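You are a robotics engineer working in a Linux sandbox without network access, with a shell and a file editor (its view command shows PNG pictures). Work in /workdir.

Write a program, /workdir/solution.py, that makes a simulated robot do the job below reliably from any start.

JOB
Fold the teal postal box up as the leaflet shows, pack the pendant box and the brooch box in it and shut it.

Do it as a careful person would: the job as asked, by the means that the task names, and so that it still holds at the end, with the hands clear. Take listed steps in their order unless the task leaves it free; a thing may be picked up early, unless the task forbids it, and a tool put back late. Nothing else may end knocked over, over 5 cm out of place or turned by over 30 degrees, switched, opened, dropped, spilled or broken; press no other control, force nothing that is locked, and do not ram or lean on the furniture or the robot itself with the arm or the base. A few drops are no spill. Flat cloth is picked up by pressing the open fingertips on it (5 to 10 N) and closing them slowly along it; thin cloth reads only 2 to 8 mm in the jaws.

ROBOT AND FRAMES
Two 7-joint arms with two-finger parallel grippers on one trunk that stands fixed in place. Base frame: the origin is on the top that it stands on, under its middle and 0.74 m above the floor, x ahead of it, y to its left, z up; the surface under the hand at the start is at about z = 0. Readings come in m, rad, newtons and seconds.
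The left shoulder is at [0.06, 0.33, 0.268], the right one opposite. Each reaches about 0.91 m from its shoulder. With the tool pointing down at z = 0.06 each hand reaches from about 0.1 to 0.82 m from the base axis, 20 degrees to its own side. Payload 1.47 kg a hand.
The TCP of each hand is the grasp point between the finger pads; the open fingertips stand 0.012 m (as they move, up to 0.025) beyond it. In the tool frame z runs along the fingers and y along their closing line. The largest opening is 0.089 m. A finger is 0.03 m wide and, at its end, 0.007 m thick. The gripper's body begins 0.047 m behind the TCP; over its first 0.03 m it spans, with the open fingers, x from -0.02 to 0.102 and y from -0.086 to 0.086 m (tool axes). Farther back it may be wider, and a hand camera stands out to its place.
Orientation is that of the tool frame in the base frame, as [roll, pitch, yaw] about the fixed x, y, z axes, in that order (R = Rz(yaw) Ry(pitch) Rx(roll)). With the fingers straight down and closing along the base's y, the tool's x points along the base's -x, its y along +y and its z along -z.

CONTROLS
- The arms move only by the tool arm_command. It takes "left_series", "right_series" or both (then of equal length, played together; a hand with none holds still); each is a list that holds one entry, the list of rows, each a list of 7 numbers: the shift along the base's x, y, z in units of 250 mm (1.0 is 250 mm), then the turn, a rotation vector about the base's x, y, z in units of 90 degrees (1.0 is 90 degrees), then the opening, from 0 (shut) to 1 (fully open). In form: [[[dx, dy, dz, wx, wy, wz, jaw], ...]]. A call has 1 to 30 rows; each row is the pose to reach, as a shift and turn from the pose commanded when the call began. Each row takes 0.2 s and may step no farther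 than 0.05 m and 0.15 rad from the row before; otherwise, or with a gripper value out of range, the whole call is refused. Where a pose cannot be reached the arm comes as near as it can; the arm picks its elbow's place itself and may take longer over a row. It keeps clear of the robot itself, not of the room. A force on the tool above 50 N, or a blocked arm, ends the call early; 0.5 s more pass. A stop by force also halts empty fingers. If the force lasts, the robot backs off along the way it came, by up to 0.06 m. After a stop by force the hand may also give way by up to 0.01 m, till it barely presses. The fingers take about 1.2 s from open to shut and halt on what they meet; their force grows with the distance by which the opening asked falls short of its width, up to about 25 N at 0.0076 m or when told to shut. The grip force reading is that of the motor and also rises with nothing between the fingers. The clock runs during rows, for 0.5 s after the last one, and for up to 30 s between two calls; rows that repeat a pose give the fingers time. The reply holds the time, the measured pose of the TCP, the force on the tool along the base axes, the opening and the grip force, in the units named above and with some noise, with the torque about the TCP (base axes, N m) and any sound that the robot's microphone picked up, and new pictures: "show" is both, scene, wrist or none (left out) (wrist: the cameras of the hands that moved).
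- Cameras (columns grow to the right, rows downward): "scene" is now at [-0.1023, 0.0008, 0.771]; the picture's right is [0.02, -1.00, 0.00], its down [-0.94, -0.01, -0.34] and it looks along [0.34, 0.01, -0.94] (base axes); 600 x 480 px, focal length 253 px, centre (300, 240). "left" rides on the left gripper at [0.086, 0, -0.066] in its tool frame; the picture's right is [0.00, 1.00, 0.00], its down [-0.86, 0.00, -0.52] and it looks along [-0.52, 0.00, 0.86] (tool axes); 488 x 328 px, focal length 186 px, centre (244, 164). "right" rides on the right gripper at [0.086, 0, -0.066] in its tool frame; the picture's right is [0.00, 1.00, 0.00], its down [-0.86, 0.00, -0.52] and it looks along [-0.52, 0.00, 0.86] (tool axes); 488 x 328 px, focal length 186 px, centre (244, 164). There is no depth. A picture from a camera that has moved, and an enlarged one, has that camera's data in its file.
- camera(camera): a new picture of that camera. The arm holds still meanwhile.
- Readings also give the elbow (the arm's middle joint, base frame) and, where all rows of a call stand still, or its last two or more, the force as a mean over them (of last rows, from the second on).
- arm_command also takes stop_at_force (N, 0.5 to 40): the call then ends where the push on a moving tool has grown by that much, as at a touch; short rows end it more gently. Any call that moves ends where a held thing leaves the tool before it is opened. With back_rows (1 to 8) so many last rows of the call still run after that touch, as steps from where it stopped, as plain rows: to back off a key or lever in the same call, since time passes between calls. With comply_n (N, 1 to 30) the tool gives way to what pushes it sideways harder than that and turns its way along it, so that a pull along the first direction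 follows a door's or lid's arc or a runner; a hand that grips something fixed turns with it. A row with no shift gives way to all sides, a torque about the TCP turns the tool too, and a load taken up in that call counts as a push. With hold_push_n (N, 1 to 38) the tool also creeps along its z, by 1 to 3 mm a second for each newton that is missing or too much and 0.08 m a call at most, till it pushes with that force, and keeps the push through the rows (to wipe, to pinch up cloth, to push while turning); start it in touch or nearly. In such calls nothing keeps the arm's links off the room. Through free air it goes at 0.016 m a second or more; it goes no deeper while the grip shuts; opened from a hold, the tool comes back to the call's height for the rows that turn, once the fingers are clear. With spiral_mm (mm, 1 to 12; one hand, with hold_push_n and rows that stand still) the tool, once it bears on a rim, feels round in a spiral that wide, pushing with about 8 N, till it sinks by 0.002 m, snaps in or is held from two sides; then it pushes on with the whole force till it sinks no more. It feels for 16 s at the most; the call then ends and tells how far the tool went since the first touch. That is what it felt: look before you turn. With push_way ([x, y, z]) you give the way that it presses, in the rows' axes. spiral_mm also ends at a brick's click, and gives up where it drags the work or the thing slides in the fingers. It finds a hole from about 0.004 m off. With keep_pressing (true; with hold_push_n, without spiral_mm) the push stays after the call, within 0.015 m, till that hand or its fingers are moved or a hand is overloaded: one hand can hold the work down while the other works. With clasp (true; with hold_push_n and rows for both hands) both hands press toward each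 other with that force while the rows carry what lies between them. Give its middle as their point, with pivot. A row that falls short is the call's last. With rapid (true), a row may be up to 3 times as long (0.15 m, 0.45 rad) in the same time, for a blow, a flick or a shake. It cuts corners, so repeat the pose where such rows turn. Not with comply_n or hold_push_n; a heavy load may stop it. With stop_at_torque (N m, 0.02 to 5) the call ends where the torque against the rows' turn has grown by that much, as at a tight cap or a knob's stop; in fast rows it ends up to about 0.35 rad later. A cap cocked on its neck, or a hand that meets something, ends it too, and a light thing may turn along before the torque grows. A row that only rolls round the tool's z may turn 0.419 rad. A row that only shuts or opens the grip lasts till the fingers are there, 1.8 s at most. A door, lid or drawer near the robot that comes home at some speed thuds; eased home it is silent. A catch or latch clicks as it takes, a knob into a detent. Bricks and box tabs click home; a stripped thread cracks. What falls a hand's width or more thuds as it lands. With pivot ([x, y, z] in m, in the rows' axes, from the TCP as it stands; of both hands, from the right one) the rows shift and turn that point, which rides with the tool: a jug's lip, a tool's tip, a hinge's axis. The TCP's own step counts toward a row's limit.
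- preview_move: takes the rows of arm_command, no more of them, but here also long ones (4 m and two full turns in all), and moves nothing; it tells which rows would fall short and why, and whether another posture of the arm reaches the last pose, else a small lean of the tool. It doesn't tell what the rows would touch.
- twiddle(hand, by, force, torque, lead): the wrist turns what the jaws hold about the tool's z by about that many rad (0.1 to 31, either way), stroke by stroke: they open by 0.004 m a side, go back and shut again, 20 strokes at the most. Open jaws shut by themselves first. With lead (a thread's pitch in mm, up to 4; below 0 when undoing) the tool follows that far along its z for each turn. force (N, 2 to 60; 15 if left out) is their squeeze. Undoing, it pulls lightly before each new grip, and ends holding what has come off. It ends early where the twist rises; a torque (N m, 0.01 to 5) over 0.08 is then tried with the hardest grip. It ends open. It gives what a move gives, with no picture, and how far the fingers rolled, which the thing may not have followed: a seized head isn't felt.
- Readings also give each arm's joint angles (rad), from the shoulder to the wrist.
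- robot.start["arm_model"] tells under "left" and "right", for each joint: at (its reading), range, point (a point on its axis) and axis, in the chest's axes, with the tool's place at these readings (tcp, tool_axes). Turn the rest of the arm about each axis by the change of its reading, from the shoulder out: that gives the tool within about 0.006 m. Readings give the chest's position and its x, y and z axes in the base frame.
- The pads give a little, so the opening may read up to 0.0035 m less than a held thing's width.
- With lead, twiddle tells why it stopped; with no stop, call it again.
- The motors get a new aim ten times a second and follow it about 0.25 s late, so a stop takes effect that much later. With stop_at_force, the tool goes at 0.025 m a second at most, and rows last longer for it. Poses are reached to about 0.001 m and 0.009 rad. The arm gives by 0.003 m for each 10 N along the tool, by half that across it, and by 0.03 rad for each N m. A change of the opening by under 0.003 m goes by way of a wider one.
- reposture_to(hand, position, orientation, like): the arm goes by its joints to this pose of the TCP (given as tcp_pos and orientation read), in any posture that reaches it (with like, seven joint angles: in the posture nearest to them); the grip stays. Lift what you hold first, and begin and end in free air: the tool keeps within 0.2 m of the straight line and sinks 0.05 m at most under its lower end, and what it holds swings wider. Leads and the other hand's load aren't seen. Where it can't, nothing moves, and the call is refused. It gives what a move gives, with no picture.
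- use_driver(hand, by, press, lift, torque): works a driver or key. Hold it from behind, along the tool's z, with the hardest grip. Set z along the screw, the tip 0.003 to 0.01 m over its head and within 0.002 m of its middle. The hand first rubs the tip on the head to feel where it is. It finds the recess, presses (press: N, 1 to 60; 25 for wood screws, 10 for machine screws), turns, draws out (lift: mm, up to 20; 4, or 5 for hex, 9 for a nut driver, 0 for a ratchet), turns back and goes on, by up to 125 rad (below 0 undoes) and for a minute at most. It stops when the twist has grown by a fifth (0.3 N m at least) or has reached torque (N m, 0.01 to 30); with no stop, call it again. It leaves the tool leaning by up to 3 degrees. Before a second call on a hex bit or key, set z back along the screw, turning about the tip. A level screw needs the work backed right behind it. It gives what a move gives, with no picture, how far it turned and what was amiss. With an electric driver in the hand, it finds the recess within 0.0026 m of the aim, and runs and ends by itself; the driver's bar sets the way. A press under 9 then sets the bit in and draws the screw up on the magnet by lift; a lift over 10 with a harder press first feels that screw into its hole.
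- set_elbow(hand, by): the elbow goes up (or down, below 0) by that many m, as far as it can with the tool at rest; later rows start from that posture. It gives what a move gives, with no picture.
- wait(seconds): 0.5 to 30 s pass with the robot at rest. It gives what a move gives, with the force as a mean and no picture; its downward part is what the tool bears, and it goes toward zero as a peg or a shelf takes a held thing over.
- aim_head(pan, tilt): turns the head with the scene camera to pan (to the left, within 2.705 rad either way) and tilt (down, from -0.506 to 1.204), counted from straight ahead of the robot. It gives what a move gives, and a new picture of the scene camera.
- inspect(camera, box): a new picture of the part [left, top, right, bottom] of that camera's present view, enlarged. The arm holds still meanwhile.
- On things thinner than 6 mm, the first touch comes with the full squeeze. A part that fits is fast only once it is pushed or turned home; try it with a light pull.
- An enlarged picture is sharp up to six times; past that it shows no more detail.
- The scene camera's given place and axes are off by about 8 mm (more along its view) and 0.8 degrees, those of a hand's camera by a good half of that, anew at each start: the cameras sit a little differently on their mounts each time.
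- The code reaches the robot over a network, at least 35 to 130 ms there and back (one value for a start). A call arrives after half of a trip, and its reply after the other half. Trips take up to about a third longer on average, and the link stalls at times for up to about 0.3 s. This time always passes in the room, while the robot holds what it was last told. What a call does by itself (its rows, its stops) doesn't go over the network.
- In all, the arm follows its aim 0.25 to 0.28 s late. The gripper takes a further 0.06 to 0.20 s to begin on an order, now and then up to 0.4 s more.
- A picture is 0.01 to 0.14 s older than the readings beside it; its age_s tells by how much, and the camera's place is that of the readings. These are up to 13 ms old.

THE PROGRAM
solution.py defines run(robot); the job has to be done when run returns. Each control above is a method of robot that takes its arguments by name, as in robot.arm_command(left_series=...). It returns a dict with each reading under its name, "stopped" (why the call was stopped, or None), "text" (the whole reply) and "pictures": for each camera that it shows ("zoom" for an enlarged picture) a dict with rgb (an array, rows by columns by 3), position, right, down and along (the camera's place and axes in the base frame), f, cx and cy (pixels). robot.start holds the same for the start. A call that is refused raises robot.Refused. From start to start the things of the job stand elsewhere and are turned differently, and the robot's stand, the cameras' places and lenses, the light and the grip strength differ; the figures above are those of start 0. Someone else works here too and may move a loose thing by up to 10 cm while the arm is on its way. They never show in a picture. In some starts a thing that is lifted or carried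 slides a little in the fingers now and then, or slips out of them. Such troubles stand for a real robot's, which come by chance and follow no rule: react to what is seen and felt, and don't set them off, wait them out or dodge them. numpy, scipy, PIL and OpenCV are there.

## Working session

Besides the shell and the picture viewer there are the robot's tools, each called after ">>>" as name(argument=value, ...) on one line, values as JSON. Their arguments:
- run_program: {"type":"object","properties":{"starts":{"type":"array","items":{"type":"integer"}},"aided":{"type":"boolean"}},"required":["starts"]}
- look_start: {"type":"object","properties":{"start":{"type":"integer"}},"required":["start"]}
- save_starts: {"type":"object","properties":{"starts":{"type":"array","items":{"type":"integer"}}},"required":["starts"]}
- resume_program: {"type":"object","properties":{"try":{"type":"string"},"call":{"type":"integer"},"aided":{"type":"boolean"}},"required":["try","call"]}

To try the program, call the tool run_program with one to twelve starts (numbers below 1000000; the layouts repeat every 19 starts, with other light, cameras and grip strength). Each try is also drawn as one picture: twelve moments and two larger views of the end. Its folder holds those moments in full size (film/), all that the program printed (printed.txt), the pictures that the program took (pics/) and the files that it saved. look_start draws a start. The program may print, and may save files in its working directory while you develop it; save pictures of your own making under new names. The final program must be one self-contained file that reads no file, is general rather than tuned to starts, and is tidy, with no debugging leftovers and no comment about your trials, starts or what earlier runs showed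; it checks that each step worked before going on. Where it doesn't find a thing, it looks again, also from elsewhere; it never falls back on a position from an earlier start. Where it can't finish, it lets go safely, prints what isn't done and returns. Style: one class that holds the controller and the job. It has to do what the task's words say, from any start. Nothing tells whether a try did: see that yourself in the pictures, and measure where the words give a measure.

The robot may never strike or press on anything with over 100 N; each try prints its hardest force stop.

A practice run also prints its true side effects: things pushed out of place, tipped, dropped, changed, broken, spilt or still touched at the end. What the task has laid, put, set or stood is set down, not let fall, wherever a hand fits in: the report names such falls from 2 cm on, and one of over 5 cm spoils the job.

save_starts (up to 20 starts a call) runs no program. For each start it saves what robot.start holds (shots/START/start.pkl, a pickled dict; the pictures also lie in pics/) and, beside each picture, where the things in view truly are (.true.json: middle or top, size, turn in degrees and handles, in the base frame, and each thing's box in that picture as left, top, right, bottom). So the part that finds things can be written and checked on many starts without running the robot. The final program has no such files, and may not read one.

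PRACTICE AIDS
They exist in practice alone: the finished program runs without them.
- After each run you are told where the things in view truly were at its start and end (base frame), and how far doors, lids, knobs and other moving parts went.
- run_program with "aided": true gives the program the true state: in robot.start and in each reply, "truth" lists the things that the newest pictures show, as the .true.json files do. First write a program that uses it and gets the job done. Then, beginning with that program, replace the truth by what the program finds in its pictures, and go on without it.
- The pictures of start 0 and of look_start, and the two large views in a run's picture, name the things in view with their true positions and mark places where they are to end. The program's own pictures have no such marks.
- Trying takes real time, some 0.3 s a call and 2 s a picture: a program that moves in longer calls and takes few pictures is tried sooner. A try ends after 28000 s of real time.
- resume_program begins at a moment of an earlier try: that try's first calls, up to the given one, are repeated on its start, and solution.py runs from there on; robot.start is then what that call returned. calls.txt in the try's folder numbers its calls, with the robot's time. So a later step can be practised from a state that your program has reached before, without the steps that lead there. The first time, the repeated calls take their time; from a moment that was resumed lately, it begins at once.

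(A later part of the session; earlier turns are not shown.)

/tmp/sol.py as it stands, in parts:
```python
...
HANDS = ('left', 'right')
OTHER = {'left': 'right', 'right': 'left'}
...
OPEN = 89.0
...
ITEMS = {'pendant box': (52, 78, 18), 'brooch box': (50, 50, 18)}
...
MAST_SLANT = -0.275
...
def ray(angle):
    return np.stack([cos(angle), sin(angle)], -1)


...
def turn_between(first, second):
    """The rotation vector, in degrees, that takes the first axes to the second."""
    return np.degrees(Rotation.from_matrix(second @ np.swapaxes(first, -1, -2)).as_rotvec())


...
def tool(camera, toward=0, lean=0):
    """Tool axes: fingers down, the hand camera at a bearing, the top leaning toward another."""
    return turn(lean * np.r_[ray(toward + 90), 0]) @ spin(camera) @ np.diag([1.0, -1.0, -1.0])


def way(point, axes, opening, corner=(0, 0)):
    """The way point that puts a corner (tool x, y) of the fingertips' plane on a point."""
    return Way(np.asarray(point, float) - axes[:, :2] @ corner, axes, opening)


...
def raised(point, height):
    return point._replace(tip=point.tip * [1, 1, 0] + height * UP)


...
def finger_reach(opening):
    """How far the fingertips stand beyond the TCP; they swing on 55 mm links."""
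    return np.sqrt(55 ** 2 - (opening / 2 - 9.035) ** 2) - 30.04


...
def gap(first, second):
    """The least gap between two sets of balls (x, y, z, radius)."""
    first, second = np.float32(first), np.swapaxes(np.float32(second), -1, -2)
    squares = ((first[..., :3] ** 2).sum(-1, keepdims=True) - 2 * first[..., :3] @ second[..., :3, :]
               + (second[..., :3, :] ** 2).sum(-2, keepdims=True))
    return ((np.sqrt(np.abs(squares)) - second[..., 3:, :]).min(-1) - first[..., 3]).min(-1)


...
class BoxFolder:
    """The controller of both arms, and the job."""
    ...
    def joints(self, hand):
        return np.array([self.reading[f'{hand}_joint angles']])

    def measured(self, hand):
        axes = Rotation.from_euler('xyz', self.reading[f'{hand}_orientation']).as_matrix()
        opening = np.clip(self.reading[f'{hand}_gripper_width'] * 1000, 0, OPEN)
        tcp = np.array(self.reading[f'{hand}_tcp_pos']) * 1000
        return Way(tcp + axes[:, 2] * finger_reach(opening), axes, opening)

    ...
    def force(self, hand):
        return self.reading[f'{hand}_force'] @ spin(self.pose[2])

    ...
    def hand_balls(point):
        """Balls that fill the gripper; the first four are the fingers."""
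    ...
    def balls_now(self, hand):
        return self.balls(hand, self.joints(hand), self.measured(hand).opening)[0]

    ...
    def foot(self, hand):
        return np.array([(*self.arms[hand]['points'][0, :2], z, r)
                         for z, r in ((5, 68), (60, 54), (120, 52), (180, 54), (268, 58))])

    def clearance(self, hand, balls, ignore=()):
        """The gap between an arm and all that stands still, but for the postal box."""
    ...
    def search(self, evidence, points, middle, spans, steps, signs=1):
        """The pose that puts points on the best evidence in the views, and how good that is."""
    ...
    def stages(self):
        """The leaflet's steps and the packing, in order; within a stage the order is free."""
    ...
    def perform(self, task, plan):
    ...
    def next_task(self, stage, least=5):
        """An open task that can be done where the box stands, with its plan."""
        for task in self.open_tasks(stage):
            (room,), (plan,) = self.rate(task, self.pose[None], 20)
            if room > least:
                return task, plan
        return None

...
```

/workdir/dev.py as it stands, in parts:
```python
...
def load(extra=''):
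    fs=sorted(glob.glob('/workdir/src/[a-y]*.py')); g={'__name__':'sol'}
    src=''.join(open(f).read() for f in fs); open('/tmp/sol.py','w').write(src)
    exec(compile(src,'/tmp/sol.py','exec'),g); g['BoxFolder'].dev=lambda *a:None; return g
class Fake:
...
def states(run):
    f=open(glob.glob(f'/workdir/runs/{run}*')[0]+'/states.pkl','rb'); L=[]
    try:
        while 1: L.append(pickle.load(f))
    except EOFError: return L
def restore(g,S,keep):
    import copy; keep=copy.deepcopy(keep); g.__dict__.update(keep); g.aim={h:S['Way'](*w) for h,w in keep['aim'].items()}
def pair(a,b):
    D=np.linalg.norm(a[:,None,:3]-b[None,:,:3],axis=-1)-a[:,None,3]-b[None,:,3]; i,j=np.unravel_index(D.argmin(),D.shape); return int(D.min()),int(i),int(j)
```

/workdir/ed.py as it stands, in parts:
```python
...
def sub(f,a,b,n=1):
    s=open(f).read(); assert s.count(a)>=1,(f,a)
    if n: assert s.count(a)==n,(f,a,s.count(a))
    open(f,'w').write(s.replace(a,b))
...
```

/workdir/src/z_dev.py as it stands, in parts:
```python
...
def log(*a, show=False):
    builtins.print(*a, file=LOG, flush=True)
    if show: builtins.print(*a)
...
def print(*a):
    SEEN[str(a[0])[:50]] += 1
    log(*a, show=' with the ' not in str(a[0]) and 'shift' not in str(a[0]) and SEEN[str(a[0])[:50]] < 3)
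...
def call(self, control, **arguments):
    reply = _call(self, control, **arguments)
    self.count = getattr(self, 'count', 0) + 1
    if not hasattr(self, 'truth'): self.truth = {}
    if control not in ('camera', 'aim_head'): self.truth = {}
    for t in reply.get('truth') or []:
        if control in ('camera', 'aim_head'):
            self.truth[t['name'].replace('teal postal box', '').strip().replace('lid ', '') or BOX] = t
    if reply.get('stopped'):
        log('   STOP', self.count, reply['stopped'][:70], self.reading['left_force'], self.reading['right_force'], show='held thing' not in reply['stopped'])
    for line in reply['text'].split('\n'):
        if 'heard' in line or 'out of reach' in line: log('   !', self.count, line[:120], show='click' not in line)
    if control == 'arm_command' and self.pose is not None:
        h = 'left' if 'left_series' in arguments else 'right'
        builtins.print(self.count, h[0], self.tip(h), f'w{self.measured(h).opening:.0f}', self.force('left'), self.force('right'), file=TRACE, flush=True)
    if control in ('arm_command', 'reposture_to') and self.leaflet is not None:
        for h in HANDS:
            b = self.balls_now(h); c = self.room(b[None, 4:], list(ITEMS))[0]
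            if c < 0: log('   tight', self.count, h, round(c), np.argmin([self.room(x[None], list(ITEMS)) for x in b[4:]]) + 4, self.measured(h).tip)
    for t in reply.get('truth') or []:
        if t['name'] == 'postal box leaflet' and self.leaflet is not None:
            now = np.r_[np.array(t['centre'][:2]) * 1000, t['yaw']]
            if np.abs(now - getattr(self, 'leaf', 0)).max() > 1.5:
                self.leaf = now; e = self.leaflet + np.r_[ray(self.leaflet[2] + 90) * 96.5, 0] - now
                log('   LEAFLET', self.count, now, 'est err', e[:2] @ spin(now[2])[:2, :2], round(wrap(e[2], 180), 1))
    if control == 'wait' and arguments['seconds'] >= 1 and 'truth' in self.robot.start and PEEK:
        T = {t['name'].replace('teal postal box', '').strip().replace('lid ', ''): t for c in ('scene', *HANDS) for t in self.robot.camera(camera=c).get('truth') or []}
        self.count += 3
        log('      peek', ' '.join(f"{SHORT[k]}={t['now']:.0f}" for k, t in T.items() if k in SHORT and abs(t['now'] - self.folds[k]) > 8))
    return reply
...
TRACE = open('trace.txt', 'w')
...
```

```bash
cd /workdir && awk '$1>=55 && $1<=135' runs/072_start0/trace.txt | cut -c1-150; sed -n 60,66p runs/072_start0/calls.txt | cut -c1-400; cat dev.py
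```

```text
55 r [465.9 198.1  99.9] w65 [ 0.  -1.8 -0.2] [-0.2 -0.3 -0.3]
56 r [466.3 198.7 100.9] w89 [1.1 0.2 0.9] [ 0.4  0.  -0.1]
62 l [232.2   0.8 104. ] w74 [0.4 0.3 0.1] [-0.1 -0.5  0.9]
64 l [228.7   0.9  28.8] w74 [-0.5  0.   0.3] [0.1 0.8 0.1]
65 l [228.6   0.6  14. ] w74 [-0.6 -0.4 -0.1] [ 1.5 -0.7 -0.3]
67 l [227.9   0.  101.1] w80 [-0.7  0.4 -0.4] [-0.  -0.1  0.8]
68 l [227.7  -0.1 100.4] w89 [ 0.1 -0.4 -0.6] [-0.5 -0.2  0.3]
73 l [232.6   1.2 104.7] w74 [ 0.4  0.1 -0.1] [-0.5  0.   1.5]
75 l [229.6   1.7  29.1] w74 [ 0.  -0.7 -0.7] [ 0.1 -0.1  0.7]
76 l [227.4   1.1  11.9] w74 [0.8 0.2 0.6] [0.4 0.2 0.4]
78 l [228.7   0.9 100.8] w80 [0.2 0.7 0.2] [ 0.9  0.4 -0.4]
79 l [228.9   0.8 100.2] w89 [ 0.3 -0.1  0.3] [-0.2  0.4 -0.5]
87 l [232.5   1.2 104.3] w74 [0.1 0.2 0. ] [-0.5  0.  -1.6]
89 l [233.3   0.4  28.9] w74 [ 0.2 -0.5  0.3] [ 0.2 -0.4 -0.2]
90 l [232.   -0.2  18. ] w74 [-1.4  0.4  0. ] [-0.6 -0.7  0.3]
92 l [232.4  -1.5  99.4] w80 [-0.2 -0.6 -0.3] [ 0.2 -0.1  0.6]
93 l [232.5  -1.   99.3] w89 [-0.1 -0.1 -0.1] [-0.5 -0.4 -0.8]
99 l [232.2   0.6 103.9] w74 [-0.2 -0.7  0.4] [0.7 0.4 0.2]
101 l [228.3  -0.8  28.2] w74 [-0.7 -0.   1.1] [-0.2  0.5  0. ]
102 l [228.6  -0.6  14.7] w74 [-0.3 -0.8  0.1] [ 0.  -0.4 -1.2]
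104 l [228.4  -0.1  99.1] w80 [-0.4 -0.7  0.6] [-0.  -0.2  0. ]
105 l [228.5  -0.2  97.9] w89 [ 0.1  0.5 -0.5] [ 0.5 -0.4  0.3]
115 l [-47.7  29.4 100. ] w44 [-0.4  0.2  0.3] [0.4 0.  0.4]
116 l [-47.8  29.6  15.4] w44 [-0.2  0.1  0.1] [0.3 0.  0.1]
117 l [-46.3  30.4   7.2] w42 [-1.9 -0.3 14.1] [-0.6 -0.2 -0.5]
118 l [-45.8  30.4   7. ] w44 [-3.2 -0.2 13.6] [-0.2  0.1  0. ]
119 l [-45.7  30.5   6.1] w48 [-12.7  -0.9  34.6] [-0.1  1.  -0.4]
120 l [-45.6  30.5   6.2] w48 [-11.2   0.   34.3] [ 0.5 -0.4 -0.3]
121 l [-44.3  30.4   7.4] w47 [ 0.6 -0.   2.1] [-0.9  0.5 -0.7]
123 r [154.6  30.  112.6] w89 [-3.8 -0.6 10.8] [0.3 0.4 0.3]
124 l [-44.6  31.6  98.3] w50 [-0.6 -0.7  0.8] [ 0.2 -0.  -0.4]
134 l [-47.7  29.4  99.6] w44 [ 0.7 -0.8 -0.2] [-1.2  0.4 -0.2]
135 l [-48.2  29.6  14.9] w44 [ 0.1 -0.1 -0.7] [-0.   0.3 -1.2]
60 104.8 s reposture_to
61 105.6 s reposture_to
62 106.6 s arm_command
63 106.7 s camera
64 107.9 s arm_command
65 109.3 s arm_command
66 110.4 s wait
"offline helpers"
import glob,pickle,json,sys,time
import numpy as np
np.set_printoptions(precision=1,suppress=True,linewidth=200)
def load(extra=''):
    fs=sorted(glob.glob('/workdir/src/[a-y]*.py')); g={'__name__':'sol'}
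    src=''.join(open(f).read() for f in fs); open('/tmp/sol.py','w').write(src)
    exec(compile(src,'/tmp/sol.py','exec'),g); g['BoxFolder'].dev=lambda *a:None; return g
class Fake:
    class Refused(Exception): pass
    def __init__(s,n): s.start=pickle.load(open(f'/workdir/shots/{n}/start.pkl','rb'))
def truth(n,cam='scene'):
    T=json.load(open(f'/workdir/shots/{n}/pics/000_{cam}.true.json')); T=T if isinstance(T,list) else T.get('things',T)
    return {t['name']:t for t in T}
IDS=[i for i in range(19) if i!=15]
def sheet(ims,cols,out='/workdir/pics/a.png'):
    import cv2
    h=max(i.shape[0] for i in ims); w=max(i.shape[1] for i in ims); M=np.zeros((h*((len(ims)+cols-1)//cols),w*cols,3),np.uint8)
    for k,i in enumerate(ims): M[k//cols*h:k//cols*h+i.shape[0],k%cols*w:k%cols*w+i.shape[1]]=i if i.ndim==3 else i[...,None]
    cv2.imwrite(out,M[...,::-1])
def states(run):
    f=open(glob.glob(f'/workdir/runs/{run}*')[0]+'/states.pkl','rb'); L=[]
    try:
        while 1: L.append(pickle.load(f))
    except EOFError: return L
def restore(g,S,keep):
    import copy; keep=copy.deepcopy(keep); g.__dict__.update(keep); g.aim={h:S['Way'](*w) for h,w in keep['aim'].items()}
def pair(a,b):
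    D=np.linalg.norm(a[:,None,:3]-b[None,:,:3],axis=-1)-a[:,None,3]-b[None,:,3]; i,j=np.unravel_index(D.argmin(),D.shape); return int(D.min()),int(i),int(j)
```

```bash
cd /workdir && cat > t12.py <<'E'
import sys
from dev import *
S=load(); globals().update({k:v for k,v in S.items() if not k.startswith('__')})
run=sys.argv[1]; n=int(run.split('start')[1])%19
g=BoxFolder(Fake(n))
for keep,thing,cams,shapes in states(run):
    if keep['count'] in map(int,sys.argv[2:]):
        restore(g,S,keep)
        for h in HANDS:
            b=g.balls_now(h); x,y,z=b[:,:3].T
            mast=np.hypot(x-MAST_SLANT*np.maximum(z-120,0),y)-22-b[:,3]
            print(keep['count'],h,'tip',g.measured(h).tip,'q',np.round(g.joints(h)[0],2).tolist(),'clear',g.clearance(h,b[None],list(ITEMS)),'mast',int(mast.min()),mast.argmin(),b[mast.argmin()],'foot',pair(b[7:],g.foot(OTHER[h])),'other',pair(b[4:],g.balls_now(OTHER[h])[4:]))
        print('  table',g.table,g.edge_heights,'leaflet',g.leaflet)
E
export OMP_NUM_THREADS=1; python t12.py 072_start0 63 69 74 88 114 127 133 157; ls runs/072_start0 runs/072_start0/pics | head -30
```

```text
63 left tip [ 206.6 -263.3  104. ] q [1.34, 0.58, -0.01, 1.56, 0.01, 1.01, -0.03] clear [10.5] mast 167 8 [107.3 131.8 485.2  56. ] foot (32, 15, 3) other (75, 28, 2)
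63 right tip [ 449.8 -449.5  101.5] q [0.6, -0.05, -0.9, 2.44, -0.06, 0.73, -1.83] clear [130.8] mast 187 4 [  11.9 -260.   268.    56. ] foot (596, 0, 4) other (75, 2, 28)
  table [312. -64.  90.] [ 3000. -1000.   250.  3000.] leaflet [456.2  23.9 -96.4]
69 left tip [ 204.8 -259.1  100.4] q [1.33, 0.57, 0.0, 1.59, -0.0, 0.98, 0.02] clear [5.] mast 170 8 [109.1 132.7 485.6  56. ] foot (27, 15, 3) other (78, 28, 2)
69 right tip [ 449.8 -449.5  101.5] q [0.6, -0.05, -0.9, 2.44, -0.06, 0.73, -1.83] clear [130.8] mast 187 4 [  11.9 -260.   268.    56. ] foot (596, 0, 4) other (78, 2, 28)
  table [312. -64.  90.] [ 3000. -1000.   250.  3000.] leaflet [456.2  23.9 -96.4]
74 left tip [ 207.1 -263.7  104.7] q [0.8, 0.7, 0.7, 1.53, -0.49, 1.09, 0.33] clear [8.7] mast 179 5 [ 45.4 237.1 335.2  58. ] foot (30, 15, 3) other (75, 28, 2)
74 right tip [ 449.8 -449.5  101.5] q [0.6, -0.05, -0.9, 2.44, -0.06, 0.73, -1.83] clear [130.6] mast 187 4 [  11.9 -260.   268.    56. ] foot (596, 0, 4) other (75, 2, 28)
  table [312. -64.  90.] [ 3000. -1000.   250.  3000.] leaflet [456.2  23.9 -96.4]
88 left tip [ 207.1 -263.6  104.3] q [1.84, 0.69, -0.67, 1.54, 0.47, 1.08, 2.89] clear [10.3] mast 92 8 [ 34.1 111.2 468.4  56. ] foot (32, 14, 3) other (72, 12, 1)
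88 right tip [ 449.8 -449.5  101.5] q [0.6, -0.05, -0.9, 2.44, -0.06, 0.73, -1.83] clear [130.8] mast 187 4 [  11.9 -260.   268.    56. ] foot (596, 0, 4) other (72, 1, 12)
  table [312. -64.  90.] [ 3000. -1000.   250.  3000.] leaflet [456.2  23.9 -96.4]
114 left tip [174.4  19.4 110.8] q [1.2, -0.51, 0.01, 2.96, 0.13, 0.38, -0.26] clear [20.3] mast 77 22 [103.9  20.7 162.3  18. ] foot (239, 28, 4) other (60, 31, 30)
114 right tip [ 218.3 -180.8  112.6] q [1.38, -1.02, -0.7, 2.98, -0.65, 1.15, 2.62] clear [74.7] mast 215 22 [ 151.7 -195.4  166.5   18. ] foot (414, 27, 4) other (60, 30, 31)
  table [312. -64.  90.] [ 3000. -1000.   250.  3000.] leaflet [456.2  23.9 -96.4]
127 left tip [177.   14.1  98.3] q [1.89, -0.65, -0.87, 2.89, -0.83, 0.54, 0.4] clear [-19.6] mast 94 22 [125.2  18.8 150.1  18. ] foot (237, 28, 4) other (56, 31, 29)
127 right tip [ 218.3 -180.7  112.6] q [1.38, -1.02, -0.7, 2.98, -0.65, 1.15, 2.62] clear [74.7] mast 215 22 [ 151.7 -195.6  166.6   18. ] foot (415, 27, 4) other (56, 29, 31)
  table [312. -64.  90.] [ 3000. -1000.   250.  3000.] leaflet [456.2  23.9 -96.4]
133 left tip [176.4  14.  100.3] q [1.2, -0.5, 0.01, 2.95, 0.14, 0.38, -0.27] clear [24.8] mast 95 22 [125.1  19.6 151.8  18. ] foot (237, 28, 4) other (60, 31, 30)
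133 right tip [ 219.3 -182.8  112.4] q [1.38, -1.04, -0.71, 2.98, -0.66, 1.16, 2.62] clear [74.1] mast 217 22 [ 152.2 -197.8  165.9   18. ] foot (417, 27, 4) other (60, 30, 31)
  table [312. -64.  90.] [ 3000. -1000.   250.  3000.] leaflet [456.2  23.9 -96.4]
157 left tip [174.5  20.7 100.4] q [1.66, -0.6, -0.62, 2.95, -0.6, 0.46, 0.22] clear [-20.1] mast 94 22 [123.1  26.4 152.   18. ] foot (242, 28, 4) other (46, 31, 30)
157 right tip [ 213.  -162.    99.8] q [1.47, -0.97, -0.72, 2.96, -0.65, 1.11, 2.7] clear [81.8] mast 209 22 [ 172.3 -171.7  153.6   18. ] foot (396, 27, 4) other (46, 30, 31)
  table [312. -64.  90.] [ 3000. -1000.   250.  3000.] leaflet [456.2  23.9 -96.4]
runs/072_start0:
calls.txt
film
film.png
log.txt
pics
printed.txt
solution.py
states.pkl
trace.txt

runs/072_start0/pics:
000_left.json
000_left.png
000_right.json
000_right.png
000_scene.json
000_scene.png
001_scene.json
001_scene.png
009_scene.json
009_scene.png
013_left.json
013_left.png
018_left.json
018_left.png
025_left.json
025_left.png
030_right.json
030_right.png
```

```bash
cd /workdir && cat > t13.py <<'E'
import sys,glob
from dev import *
S=load(); globals().update({k:v for k,v in S.items() if not k.startswith('__')})
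np.set_printoptions(precision=2)
first=True
for run in sorted(glob.glob('runs/07[012]*'))+sorted(glob.glob('runs/06[79]*')):
    run=run[5:]; n=int(run.split('start')[1])%19
    g=BoxFolder(Fake(n))
    if first: print(g.arms['left']['range'].T); first=False
    L=open(f'runs/{run}/log.txt').read()
    last=None
    for keep,thing,cams,shapes in states(run):
        q={h:np.array(keep['reading'][f'{h}_joint angles']) for h in HANDS}
        if shapes and last is not None:
            restore(g,S,keep)
            for h in HANDS:
                if abs(q[h][2]-last[h][2])>0.35:
                    b=g.balls_now(h)
                    print(run,keep['count'],h[0],last[h],'->',q[h][[0,2,3,5]],'self',pair(b[14:],b[:7]),'clear',int(g.clearance(h,b[None],list(ITEMS))[0]))
        last=q
E
export OMP_NUM_THREADS=1; python t13.py; grep -c tight runs/07*/log.txt
```

```text
[[-3.05 -2.02 -3.05 -0.05 -3.05 -1.66 -3.05]
 [ 3.05  2.06  3.05  3.16  3.05  3.11  3.05]]
070_start10 546 l [ 0.36 -0.48  0.    2.63 -0.32  1.1  -1.12] -> [ 0.29 -0.53  2.68  0.96] self (156, 0, 3) clear 143
070_start9 320 r [ 1.38 -0.13 -0.44  2.9   1.58  0.17  1.02] -> [ 0.8  -0.03  3.03  0.47] self (44, 0, 3) clear 32
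071_start12 317 r [-0.04 -0.41  0.01  2.83  0.82  1.05 -0.72] -> [0.27 0.56 2.63 0.78] self (131, 0, 5) clear 119
071_start12 595 l [ 0.2  -0.74 -0.    2.83  0.57  0.95  0.04] -> [0.38 0.37 2.18 0.62] self (224, 0, 6) clear 144
071_start13 333 l [-0.1  -0.67 -0.01  3.    0.8   1.08 -0.62] -> [0.19 0.66 2.69 0.82] self (108, 0, 5) clear 96
071_start13 573 r [ 0.28 -0.66  0.    2.81  0.6   0.93 -0.05] -> [0.5  0.38 2.13 0.64] self (230, 0, 6) clear 138
071_start16 356 l [ 0.78  0.52  0.31  2.16 -1.04  0.11 -2.27] -> [0.48 0.67 2.22 0.28] self (222, 0, 5) clear 110
071_start16 356 r [-0.35  0.   -0.16  2.38  0.41  1.36 -1.13] -> [-0.08  0.37  2.93  0.92] self (79, 0, 3) clear 67
071_start16 549 r [ 0.68 -0.37  0.01  2.54 -0.28  1.13 -0.94] -> [ 0.55 -0.44  2.74  0.9 ] self (139, 0, 3) clear 90
072_start0 127 l [ 1.2  -0.51  0.01  2.96  0.13  0.38 -0.26] -> [ 1.89 -0.87  2.89  0.54] self (112, 2, 3) clear -19
072_start0 157 l [ 1.2  -0.5   0.01  2.95  0.14  0.38 -0.27] -> [ 1.67 -0.62  2.95  0.46] self (95, 2, 3) clear -20
072_start0 384 l [-0.27 -0.31  0.    2.73  0.7   1.15 -0.85] -> [0.03 0.64 2.73 0.83] self (102, 0, 5) clear 90
072_start0 415 l [-0.26 -0.31 -0.01  2.73  0.7   1.15 -0.85] -> [0.01 0.65 2.73 0.84] self (101, 0, 5) clear 89
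072_start17 328 l [ 0.13 -0.45 -0.69  2.77  0.34  1.13 -0.73] -> [0.27 0.23 2.9  0.87] self (94, 0, 3) clear 82
072_start17 498 l [ 0.68 -0.34 -0.01  2.53 -0.32  1.04 -1.14] -> [ 0.53 -0.37  2.58  0.94] self (176, 0, 3) clear 149
072_start18 311 r [-0.25 -0.56  0.01  2.92  0.76  1.13 -0.72] -> [0.06 0.7  2.73 0.84] self (97, 0, 5) clear 85
072_start3 640 l [-0.7  -0.89 -0.    2.91  0.54  1.08 -0.03] -> [-0.62  0.61  2.32  0.59] self (187, 0, 5) clear 147
067_start2 356 r [-0.42  0.09 -0.15  2.28  0.44  1.38 -1.11] -> [-0.19  0.3   2.85  0.85] self (106, 0, 3) clear 94
067_start2 476 l [ 1.33  0.35 -0.28  2.39 -1.04 -0.   -1.87] -> [1.06 0.09 2.47 0.26] self (203, 0, 6) clear 93
067_start2 476 r [-0.16  0.13  0.01  2.22  0.44  1.37  2.06] -> [0.12 0.39 2.77 0.85] self (115, 0, 5) clear 103
067_start2 498 l [ 1.37  0.36 -0.32  2.39 -1.05 -0.02 -1.85] -> [1.07 0.07 2.46 0.27] self (204, 0, 6) clear 96
067_start2 498 r [-0.13  0.13 -0.02  2.23  0.45  1.37  2.06] -> [0.14 0.38 2.78 0.84] self (115, 0, 5) clear 103
067_start2 522 l [ 1.29  0.34 -0.24  2.39 -1.13  0.02 -1.79] -> [1.03 0.12 2.46 0.28] self (204, 0, 6) clear 95
067_start2 522 r [ 0.48  0.17 -0.64  2.21  0.51  1.42 -1.15] -> [ 0.61 -0.12  2.78  0.81] self (130, 0, 3) clear 118
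067_start2 544 l [ 1.35  0.34 -0.3   2.4  -1.11  0.01 -1.79] -> [1.07 0.08 2.47 0.29] self (202, 0, 6) clear 95
067_start2 544 r [ 0.49  0.16 -0.65  2.22  0.51  1.41 -1.15] -> [ 0.62 -0.11  2.79  0.8 ] self (130, 0, 3) clear 118
067_start2 567 r [ 0.52  0.15 -0.66  2.23  0.51  1.41 -1.15] -> [ 0.62 -0.11  2.8   0.8 ] self (127, 0, 3) clear 115
067_start6 522 l [ 0.12 -0.75 -0.    2.86 -0.33  0.9  -1.95] -> [ 0.13 -0.41  2.4   1.13] self (210, 0, 6) clear 142
067_start6 621 l [-1.2  -0.46 -0.04  2.61  0.41  1.28 -0.72] -> [-0.96  0.7   2.59  0.76] self (119, 0, 5) clear 107
067_start7 354 l [ 1.07  0.36 -0.66  1.98  0.43  1.57  1.75] -> [ 1.16 -0.25  2.88  0.85] self (111, 0, 3) clear 99
067_start7 554 l [ 0.85 -0.35  0.    2.52 -0.29  1.14 -0.94] -> [ 0.71 -0.44  2.73  0.89] self (142, 0, 3) clear 130
067_start8 354 l [ 0.97  0.33 -0.66  2.03  0.39  1.56  1.73] -> [ 1.03 -0.23  2.92  0.89] self (99, 0, 3) clear 87
067_start9 348 l [-0.1  -0.73  0.01  3.06  0.91  0.95 -0.48] -> [0.23 0.47 2.63 0.78] self (139, 0, 5) clear 127
069_start18 329 l [-0.34 -0.33  0.    2.75  0.66  1.19 -0.88] -> [-0.01  0.67  2.78  0.87] self (88, 0, 5) clear 76
runs/070_start10/log.txt:0
runs/070_start11/log.txt:0
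runs/070_start2/log.txt:0
runs/070_start9/log.txt:0
runs/071_start12/log.txt:0
runs/071_start13/log.txt:0
runs/071_start14/log.txt:0
runs/071_start16/log.txt:0
runs/072_start0/log.txt:4
runs/072_start1/log.txt:0
runs/072_start14/log.txt:0
runs/072_start17/log.txt:0
runs/072_start18/log.txt:0
runs/072_start3/log.txt:0
```

```bash
cd /workdir && cat pv.py; python pv.py 072_start0 38 58 63 69
```

```text
"pv.py RUN counts... : pictures taken by these calls"
from dev import *; import cv2
d=glob.glob(f'/workdir/runs/{sys.argv[1]}*')[0]; L=open(d+'/calls.txt').read().split('\n')
P=sorted(glob.glob(d+'/pics/*.png'),key=lambda p:int(p.split('/')[-1].split('_')[0]))[3:]
M=dict(zip([int(l.split()[0]) for l in L if 'camera' in l or 'aim_head' in l],P))
ims=[cv2.imread(M[int(a)])[...,::-1] for a in sys.argv[2:]]
sheet([i[70:398,56:544] if i.shape[0]>400 else i for i in ims],3)
```

View /workdir/pics/a.png

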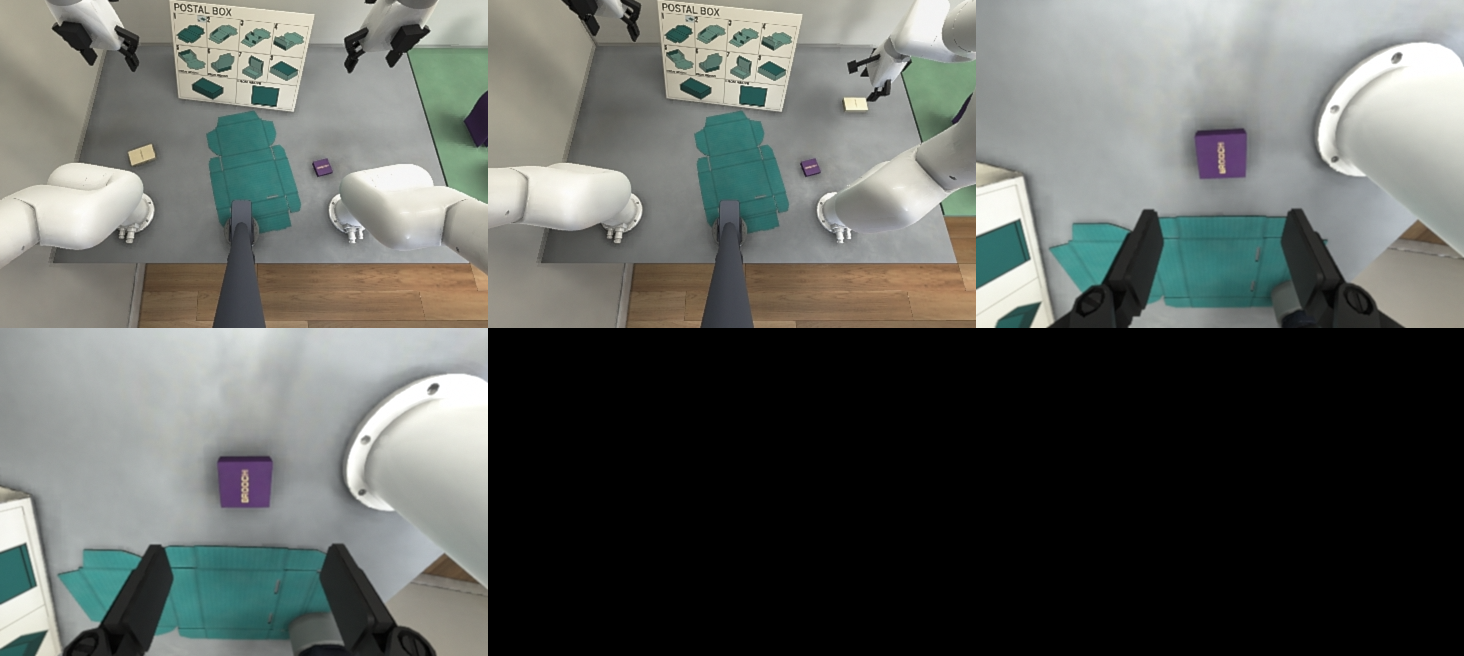

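```bash
cd /workdir && cat mkexp.py; cat mk2.sh; cat ed.py
```

```text
"mkexp.py RUN COUNT EXPFILE: solution.py = src + state at COUNT + experiment(g)"
from dev import *; import base64,zlib
run,count,exp=sys.argv[1],int(sys.argv[2]),sys.argv[3]
keep=[k for k,*_ in states(run) if k['count']<=count][-1]; keep.pop('truth'); keep.pop('reading'); print('state of call',keep['count'])
src=''.join(open(f).read() for f in sorted(glob.glob('/workdir/src/*.py')))
open('/workdir/solution.py','w').write(src+f'''
import base64,zlib
def angles(g,cams=('scene',)):
    T={{t['name'].replace('teal postal box','').strip().replace('lid ','') or BOX:t for c in cams for t in g.robot.camera(camera=c).get('truth') or []}}
    return T
def run(robot):
    class R:
        start=dict(robot.start,**pickle.loads({pickle.dumps({k:Fake(int(run.split('start')[1])%19).start[k] for k in ('arm_model','chest position')})!r}))
        def __getattr__(s,k): return getattr(robot,k)
    g=BoxFolder(R()); keep=pickle.loads(zlib.decompress({zlib.compress(pickle.dumps(keep))!r}))
    g.__dict__.update(keep); g.aim={{h:Way(*w) for h,w in keep['aim'].items()}}
    experiment(g)
'''+open(exp).read())
cat src/*.py > solution.py
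"edit helpers"
def sub(f,a,b,n=1):
    s=open(f).read(); assert s.count(a)>=1,(f,a)
    if n: assert s.count(a)==n,(f,a,s.count(a))
    open(f,'w').write(s.replace(a,b))
def cut(f,a,b,new):
    s=open(f).read(); i=s.index(a); j=s.index(b,i) if b else len(s); open(f,'w').write(s[:i]+new+s[j:])
A,B,C,D,E,F,G,H,I,Z=[f'/workdir/src/{n}.py' for n in 'a_head b_class c_arms d_shape e_vision f_motion g_plan h_tasks i_job z_dev'.split()]
```

```bash
cd /workdir && cat > exp_prev.py <<'E'
def experiment(g):
    hand='left'; base=g.arms['right']['points'][0]*[1,1,0]; start=g.measured(hand)
    tcp0=start.tip-start.axes[:,2]*finger_reach(start.opening); shown=0
    for w in (74,25):
      for bearing in (0,25,45,90):
        for cam in (90,0):
            out=[]
            for z in (4,20,50,100,200):
                ds=np.arange(220,70,-6)
                rows=[way(base+np.r_[d*ray(bearing),z],tool(bearing-cam),w) for d in ds]
                rows=[raised(rows[0],150)]+rows
                series=[[*(r.tip-r.axes[:,2]*finger_reach(w)-tcp0)/250,*turn_between(start.axes,r.axes)/90,w/OPEN] for r in rows]
                t=g.robot.preview_move(left_series=[np.array(series).tolist()])['text']
                if not shown: builtins.print(t[:600]); shown=1
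                m=re.search(r'row (\d+)[^;]*?(body|other arm|itself|reach|limit)',t)
                if m:
                    i=int(m[1])-1; b=g.hand_balls(rows[i]); f=g.foot('right')
                    out.append(f'z{z}: d{ds[max(i-1,0)]} {m[2]} fing{gap(b[:4],f):.0f} rest{gap(b[4:],f):.0f}')
                else: out.append(f'z{z}: none')
            builtins.print(w,bearing,cam,' | '.join(out))
E
export OMP_NUM_THREADS=1; python mkexp.py 072_start0 63 exp_prev.py
```

```text
state of call 63
```

>>> resume_program(try="072_start0", call=63, aided=true)

```text
start 0: the program ran to its end; ended at 111 s after 80 calls; force stops 0; side effects: none; picture: runs/073_start0/film.png
truly, at the start (base frame, m): teal postal box middle [0.156, -0.037, 0.002], turned -78.0 degrees; pendant box middle [0.247, 0.327, 0.009], turned -158.0 degrees; teal postal box inside top [0.158, -0.037, 0.003], turned -78.0 degrees; brooch box middle [0.206, -0.262, 0.009], turned -75.0 degrees; postal box leaflet middle [0.544, 0.011, 0.133], turned -98.0 degrees; teal postal box lid flap middle [0.396, 0.016, 0.002], turned to 0.0 degrees (shut 90.0, open 0.0); teal postal box left lid wing middle [0.302, 0.096, 0.002], turned to 0.0 degrees (shut 90.0, open 0.0); teal postal box right lid wing middle [0.345, -0.097, 0.002], turned to 0.0 degrees (shut 90.0, open 0.0); teal postal box lid middle [0.321, -0.001, 0.002], turned to -0.0 degrees (shut 90.0, open 0.0); teal postal box right back ear middle [0.264, -0.125, 0.002], turned to 0.0 degrees (shut 90.0, open 0.0); teal postal box left back ear middle [0.217, 0.088, 0.002], turned to 0.0 degrees (shut 90.0, open 0.0); teal postal box back wall middle [0.241, -0.019, 0.002], turned to -0.0 degrees (shut 90.0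, open 0.0); teal postal box right side middle [0.18, -0.144, 0.002], turned to 0.0 degrees (shut 90.0, open 0.0); teal postal box left side middle [0.133, 0.069, 0.002], turned to 0.0 degrees (shut 90.0, open 0.0); teal postal box right front ear middle [0.093, -0.163, 0.002], turned to -0.0 degrees (shut 90.0, open 0.0)
truly, at the end (base frame, m): teal postal box middle [0.156, -0.037, 0.002], turned -78.0 degrees; pendant box middle [0.45, -0.45, 0.009], turned 180.0 degrees; teal postal box inside top [0.158, -0.037, 0.003], turned -78.0 degrees; brooch box middle [0.206, -0.262, 0.009], turned -75.0 degrees; teal postal box right side middle [0.18, -0.144, 0.002], turned to 0.0 degrees (shut 90.0, open 0.0); teal postal box right back ear middle [0.264, -0.125, 0.002], turned to 0.0 degrees (shut 90.0, open 0.0); teal postal box right front ear middle [0.093, -0.163, 0.002], turned to -0.0 degrees (shut 90.0, open 0.0); teal postal box right lid wing middle [0.345, -0.097, 0.002], turned to 0.0 degrees (shut 90.0, open 0.0); teal postal box front wall middle [0.072, -0.056, 0.002], turned to -0.0 degrees (shut 90.0, open 0.0); teal postal box back wall middle [0.241, -0.019, 0.002], turned to -0.0 degrees (shut 90.0, open 0.0); teal postal box wall top middle [0.046, -0.062, 0.002], turned to -0.0 degrees (shut 90.0, open 0.0); teal postal box inner wall middle [0.021, -0.067, 0.002], turned to -0.0 degrees (shut 90.0, open 0.0); teal postal box lid middle [0.321, -0.001, 0.002], turned to -0.0 degrees (shut 90.0, open 0.0); teal postal box lid flap middle [0.396, 0.016, 0.002], turned to 0.0 degrees (shut 90.0, open 0.0); teal postal box left side middle [0.133, 0.069, 0.002], turned to 0.0 degrees (shut 90.0, open 0.0); teal postal box left back ear middle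 [0.217, 0.088, 0.002], turned to 0.0 degrees (shut 90.0, open 0.0)
truly, parts that move: teal postal box lid flap turns from 90 (shut) to 0 (open) degrees: 0 at the start, 0 to 0 on the way, 0 at the end; teal postal box left lid wing turns from 90 (shut) to 0 (open) degrees: 0 at the start, 0 to 0 on the way, 0 at the end; teal postal box right lid wing turns from 90 (shut) to 0 (open) degrees: 0 at the start, 0 to 0 on the way, 0 at the end; teal postal box lid turns from 90 (shut) to 0 (open) degrees: -0 at the start, -0 to -0 on the way, -0 at the end; teal postal box right back ear turns from 90 (shut) to 0 (open) degrees: 0 at the start, 0 to 0 on the way, 0 at the end; teal postal box left back ear turns from 90 (shut) to 0 (open) degrees: 0 at the start, 0 to 0 on the way, 0 at the end; teal postal box back wall turns from 90 (shut) to 0 (open) degrees: -0 at the start, -0 to -0 on the way, -0 at the end; teal postal box right side turns from 90 (shut) to 0 (open) degrees: 0 at the start, 0 to 0 on the way, 0 at the end
200: d220 other arm fing153 rest104
74 25 90 z4: d160 body fing37 rest26 | z20: d154 body fing33 rest22 | z50: d148 body fing38 rest18 | z100: d142 body fing34 rest13 | z200: d148 other arm fing39 rest12
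74 25 0 z4: d118 body fing42 rest3 | z20: d118 body fing45 rest4 | z50: d118 body fing54 rest1 | z100: d118 other arm fing58 rest7 | z200: d112 other arm fing51 rest3
74 45 90 z4: d154 body fing31 rest21 | z20: d148 body fing27 rest16 | z50: d142 body fing32 rest13 | z100: d142 other arm fing34 rest13 | z200: d142 other arm fing34 rest6
74 45 0 z4: d118 body fing42 rest3 | z20: d118 body fing45 rest4 | z50: d118 body fing54 rest1 | z100: d118 other arm fing58 rest7 | z200: d106 other arm fing46 rest-2
74 90 90 z4: d142 other arm fing19 rest9 | z20: d142 other arm fing22 rest10 | z50: d142 other arm fing32 rest13 | z100: d148 other arm fing40 rest19 | z200: d178 other arm fing68 rest42
74 90 0 z4: d142 other arm fing65 rest27 | z20: d142 other arm fing67 rest28 | z50: d148 other arm fing81 rest31 | z100: d154 other arm fing93 rest40 | z200: d166 other arm fing101 rest52
25 0 90 z4: d160 body fing61 rest48 | z20: d148 body fing51 rest40 | z50: d148 body fing60 rest38 | z100: d148 other arm fing65 rest36 | z200: d220 other arm fing133 rest104
25 0 0 z4: d124 other arm fing43 rest9 | z20: d124 other arm fing45 rest11 | z50: d124 other arm fing54 rest7 | z100: d124 other arm fing58 rest9 | z200: d220 other arm fing150 rest106
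25 25 90 z4: d160 body fing61 rest48 | z20: d148 body fing51 rest40 | z50: d148 body fing60 rest38 | z100: d148 other arm fing65 rest36 | z200: d148 other arm fing63 rest32
25 25 0 z4: d118 body fing37 rest3 | z20: d118 body fing39 rest5 | z50: d118 body fing49 rest1 | z100: d118 other arm fing52 rest4 | z200: d106 other arm fing40 rest2
25 45 90 z4: d154 body fing55 rest43 | z20: d142 body fing45 rest34 | z50: d142 body fing55 rest32 | z100: d142 other arm fing59 rest30 | z200: d142 other arm fing57 rest26
25 45 0 z4: d118 body fing37 rest3 | z20: d118 body fing39 rest5 | z50: d118 body fing49 rest1 | z100: d118 other arm fing52 rest4 | z200: d106 other arm fing40 rest2
25 90 90 z4: d142 other arm fing43 rest32 | z20: d142 other arm fing45 rest34 | z50: d142 other arm fing55 rest32 | z100: d154 other arm fing71 rest42 | z200: d178 other arm fing92 rest62
25 90 0 z4: d142 other arm fing60 rest27 | z20: d142 other arm fing62 rest28 | z50: d148 other arm fing76 rest31 | z100: d154 other arm fing88 rest38 | z200: d166 other arm fing97 rest55
```

```bash
cd /workdir && python - <<'E'
from ed import *
sub(Z,"self.force('left'), self.force('right'), file=TRACE","self.force('left'), self.force('right'), ' '.join(f'{x:.2f}' for x in self.joints(h)[0]), file=TRACE")
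E
cat > exp_a.py <<'E'
def experiment(g):
    task,plan=g.next_task(g.stages()[0])
    log(plan.postures, plan.option.hold, show=True)
    try: g.perform(task,plan)
    except Setback as e: log(e,show=True)
E
export OMP_NUM_THREADS=1; python mkexp.py 072_start0 114 exp_a.py
```

```text
state of call 114
```

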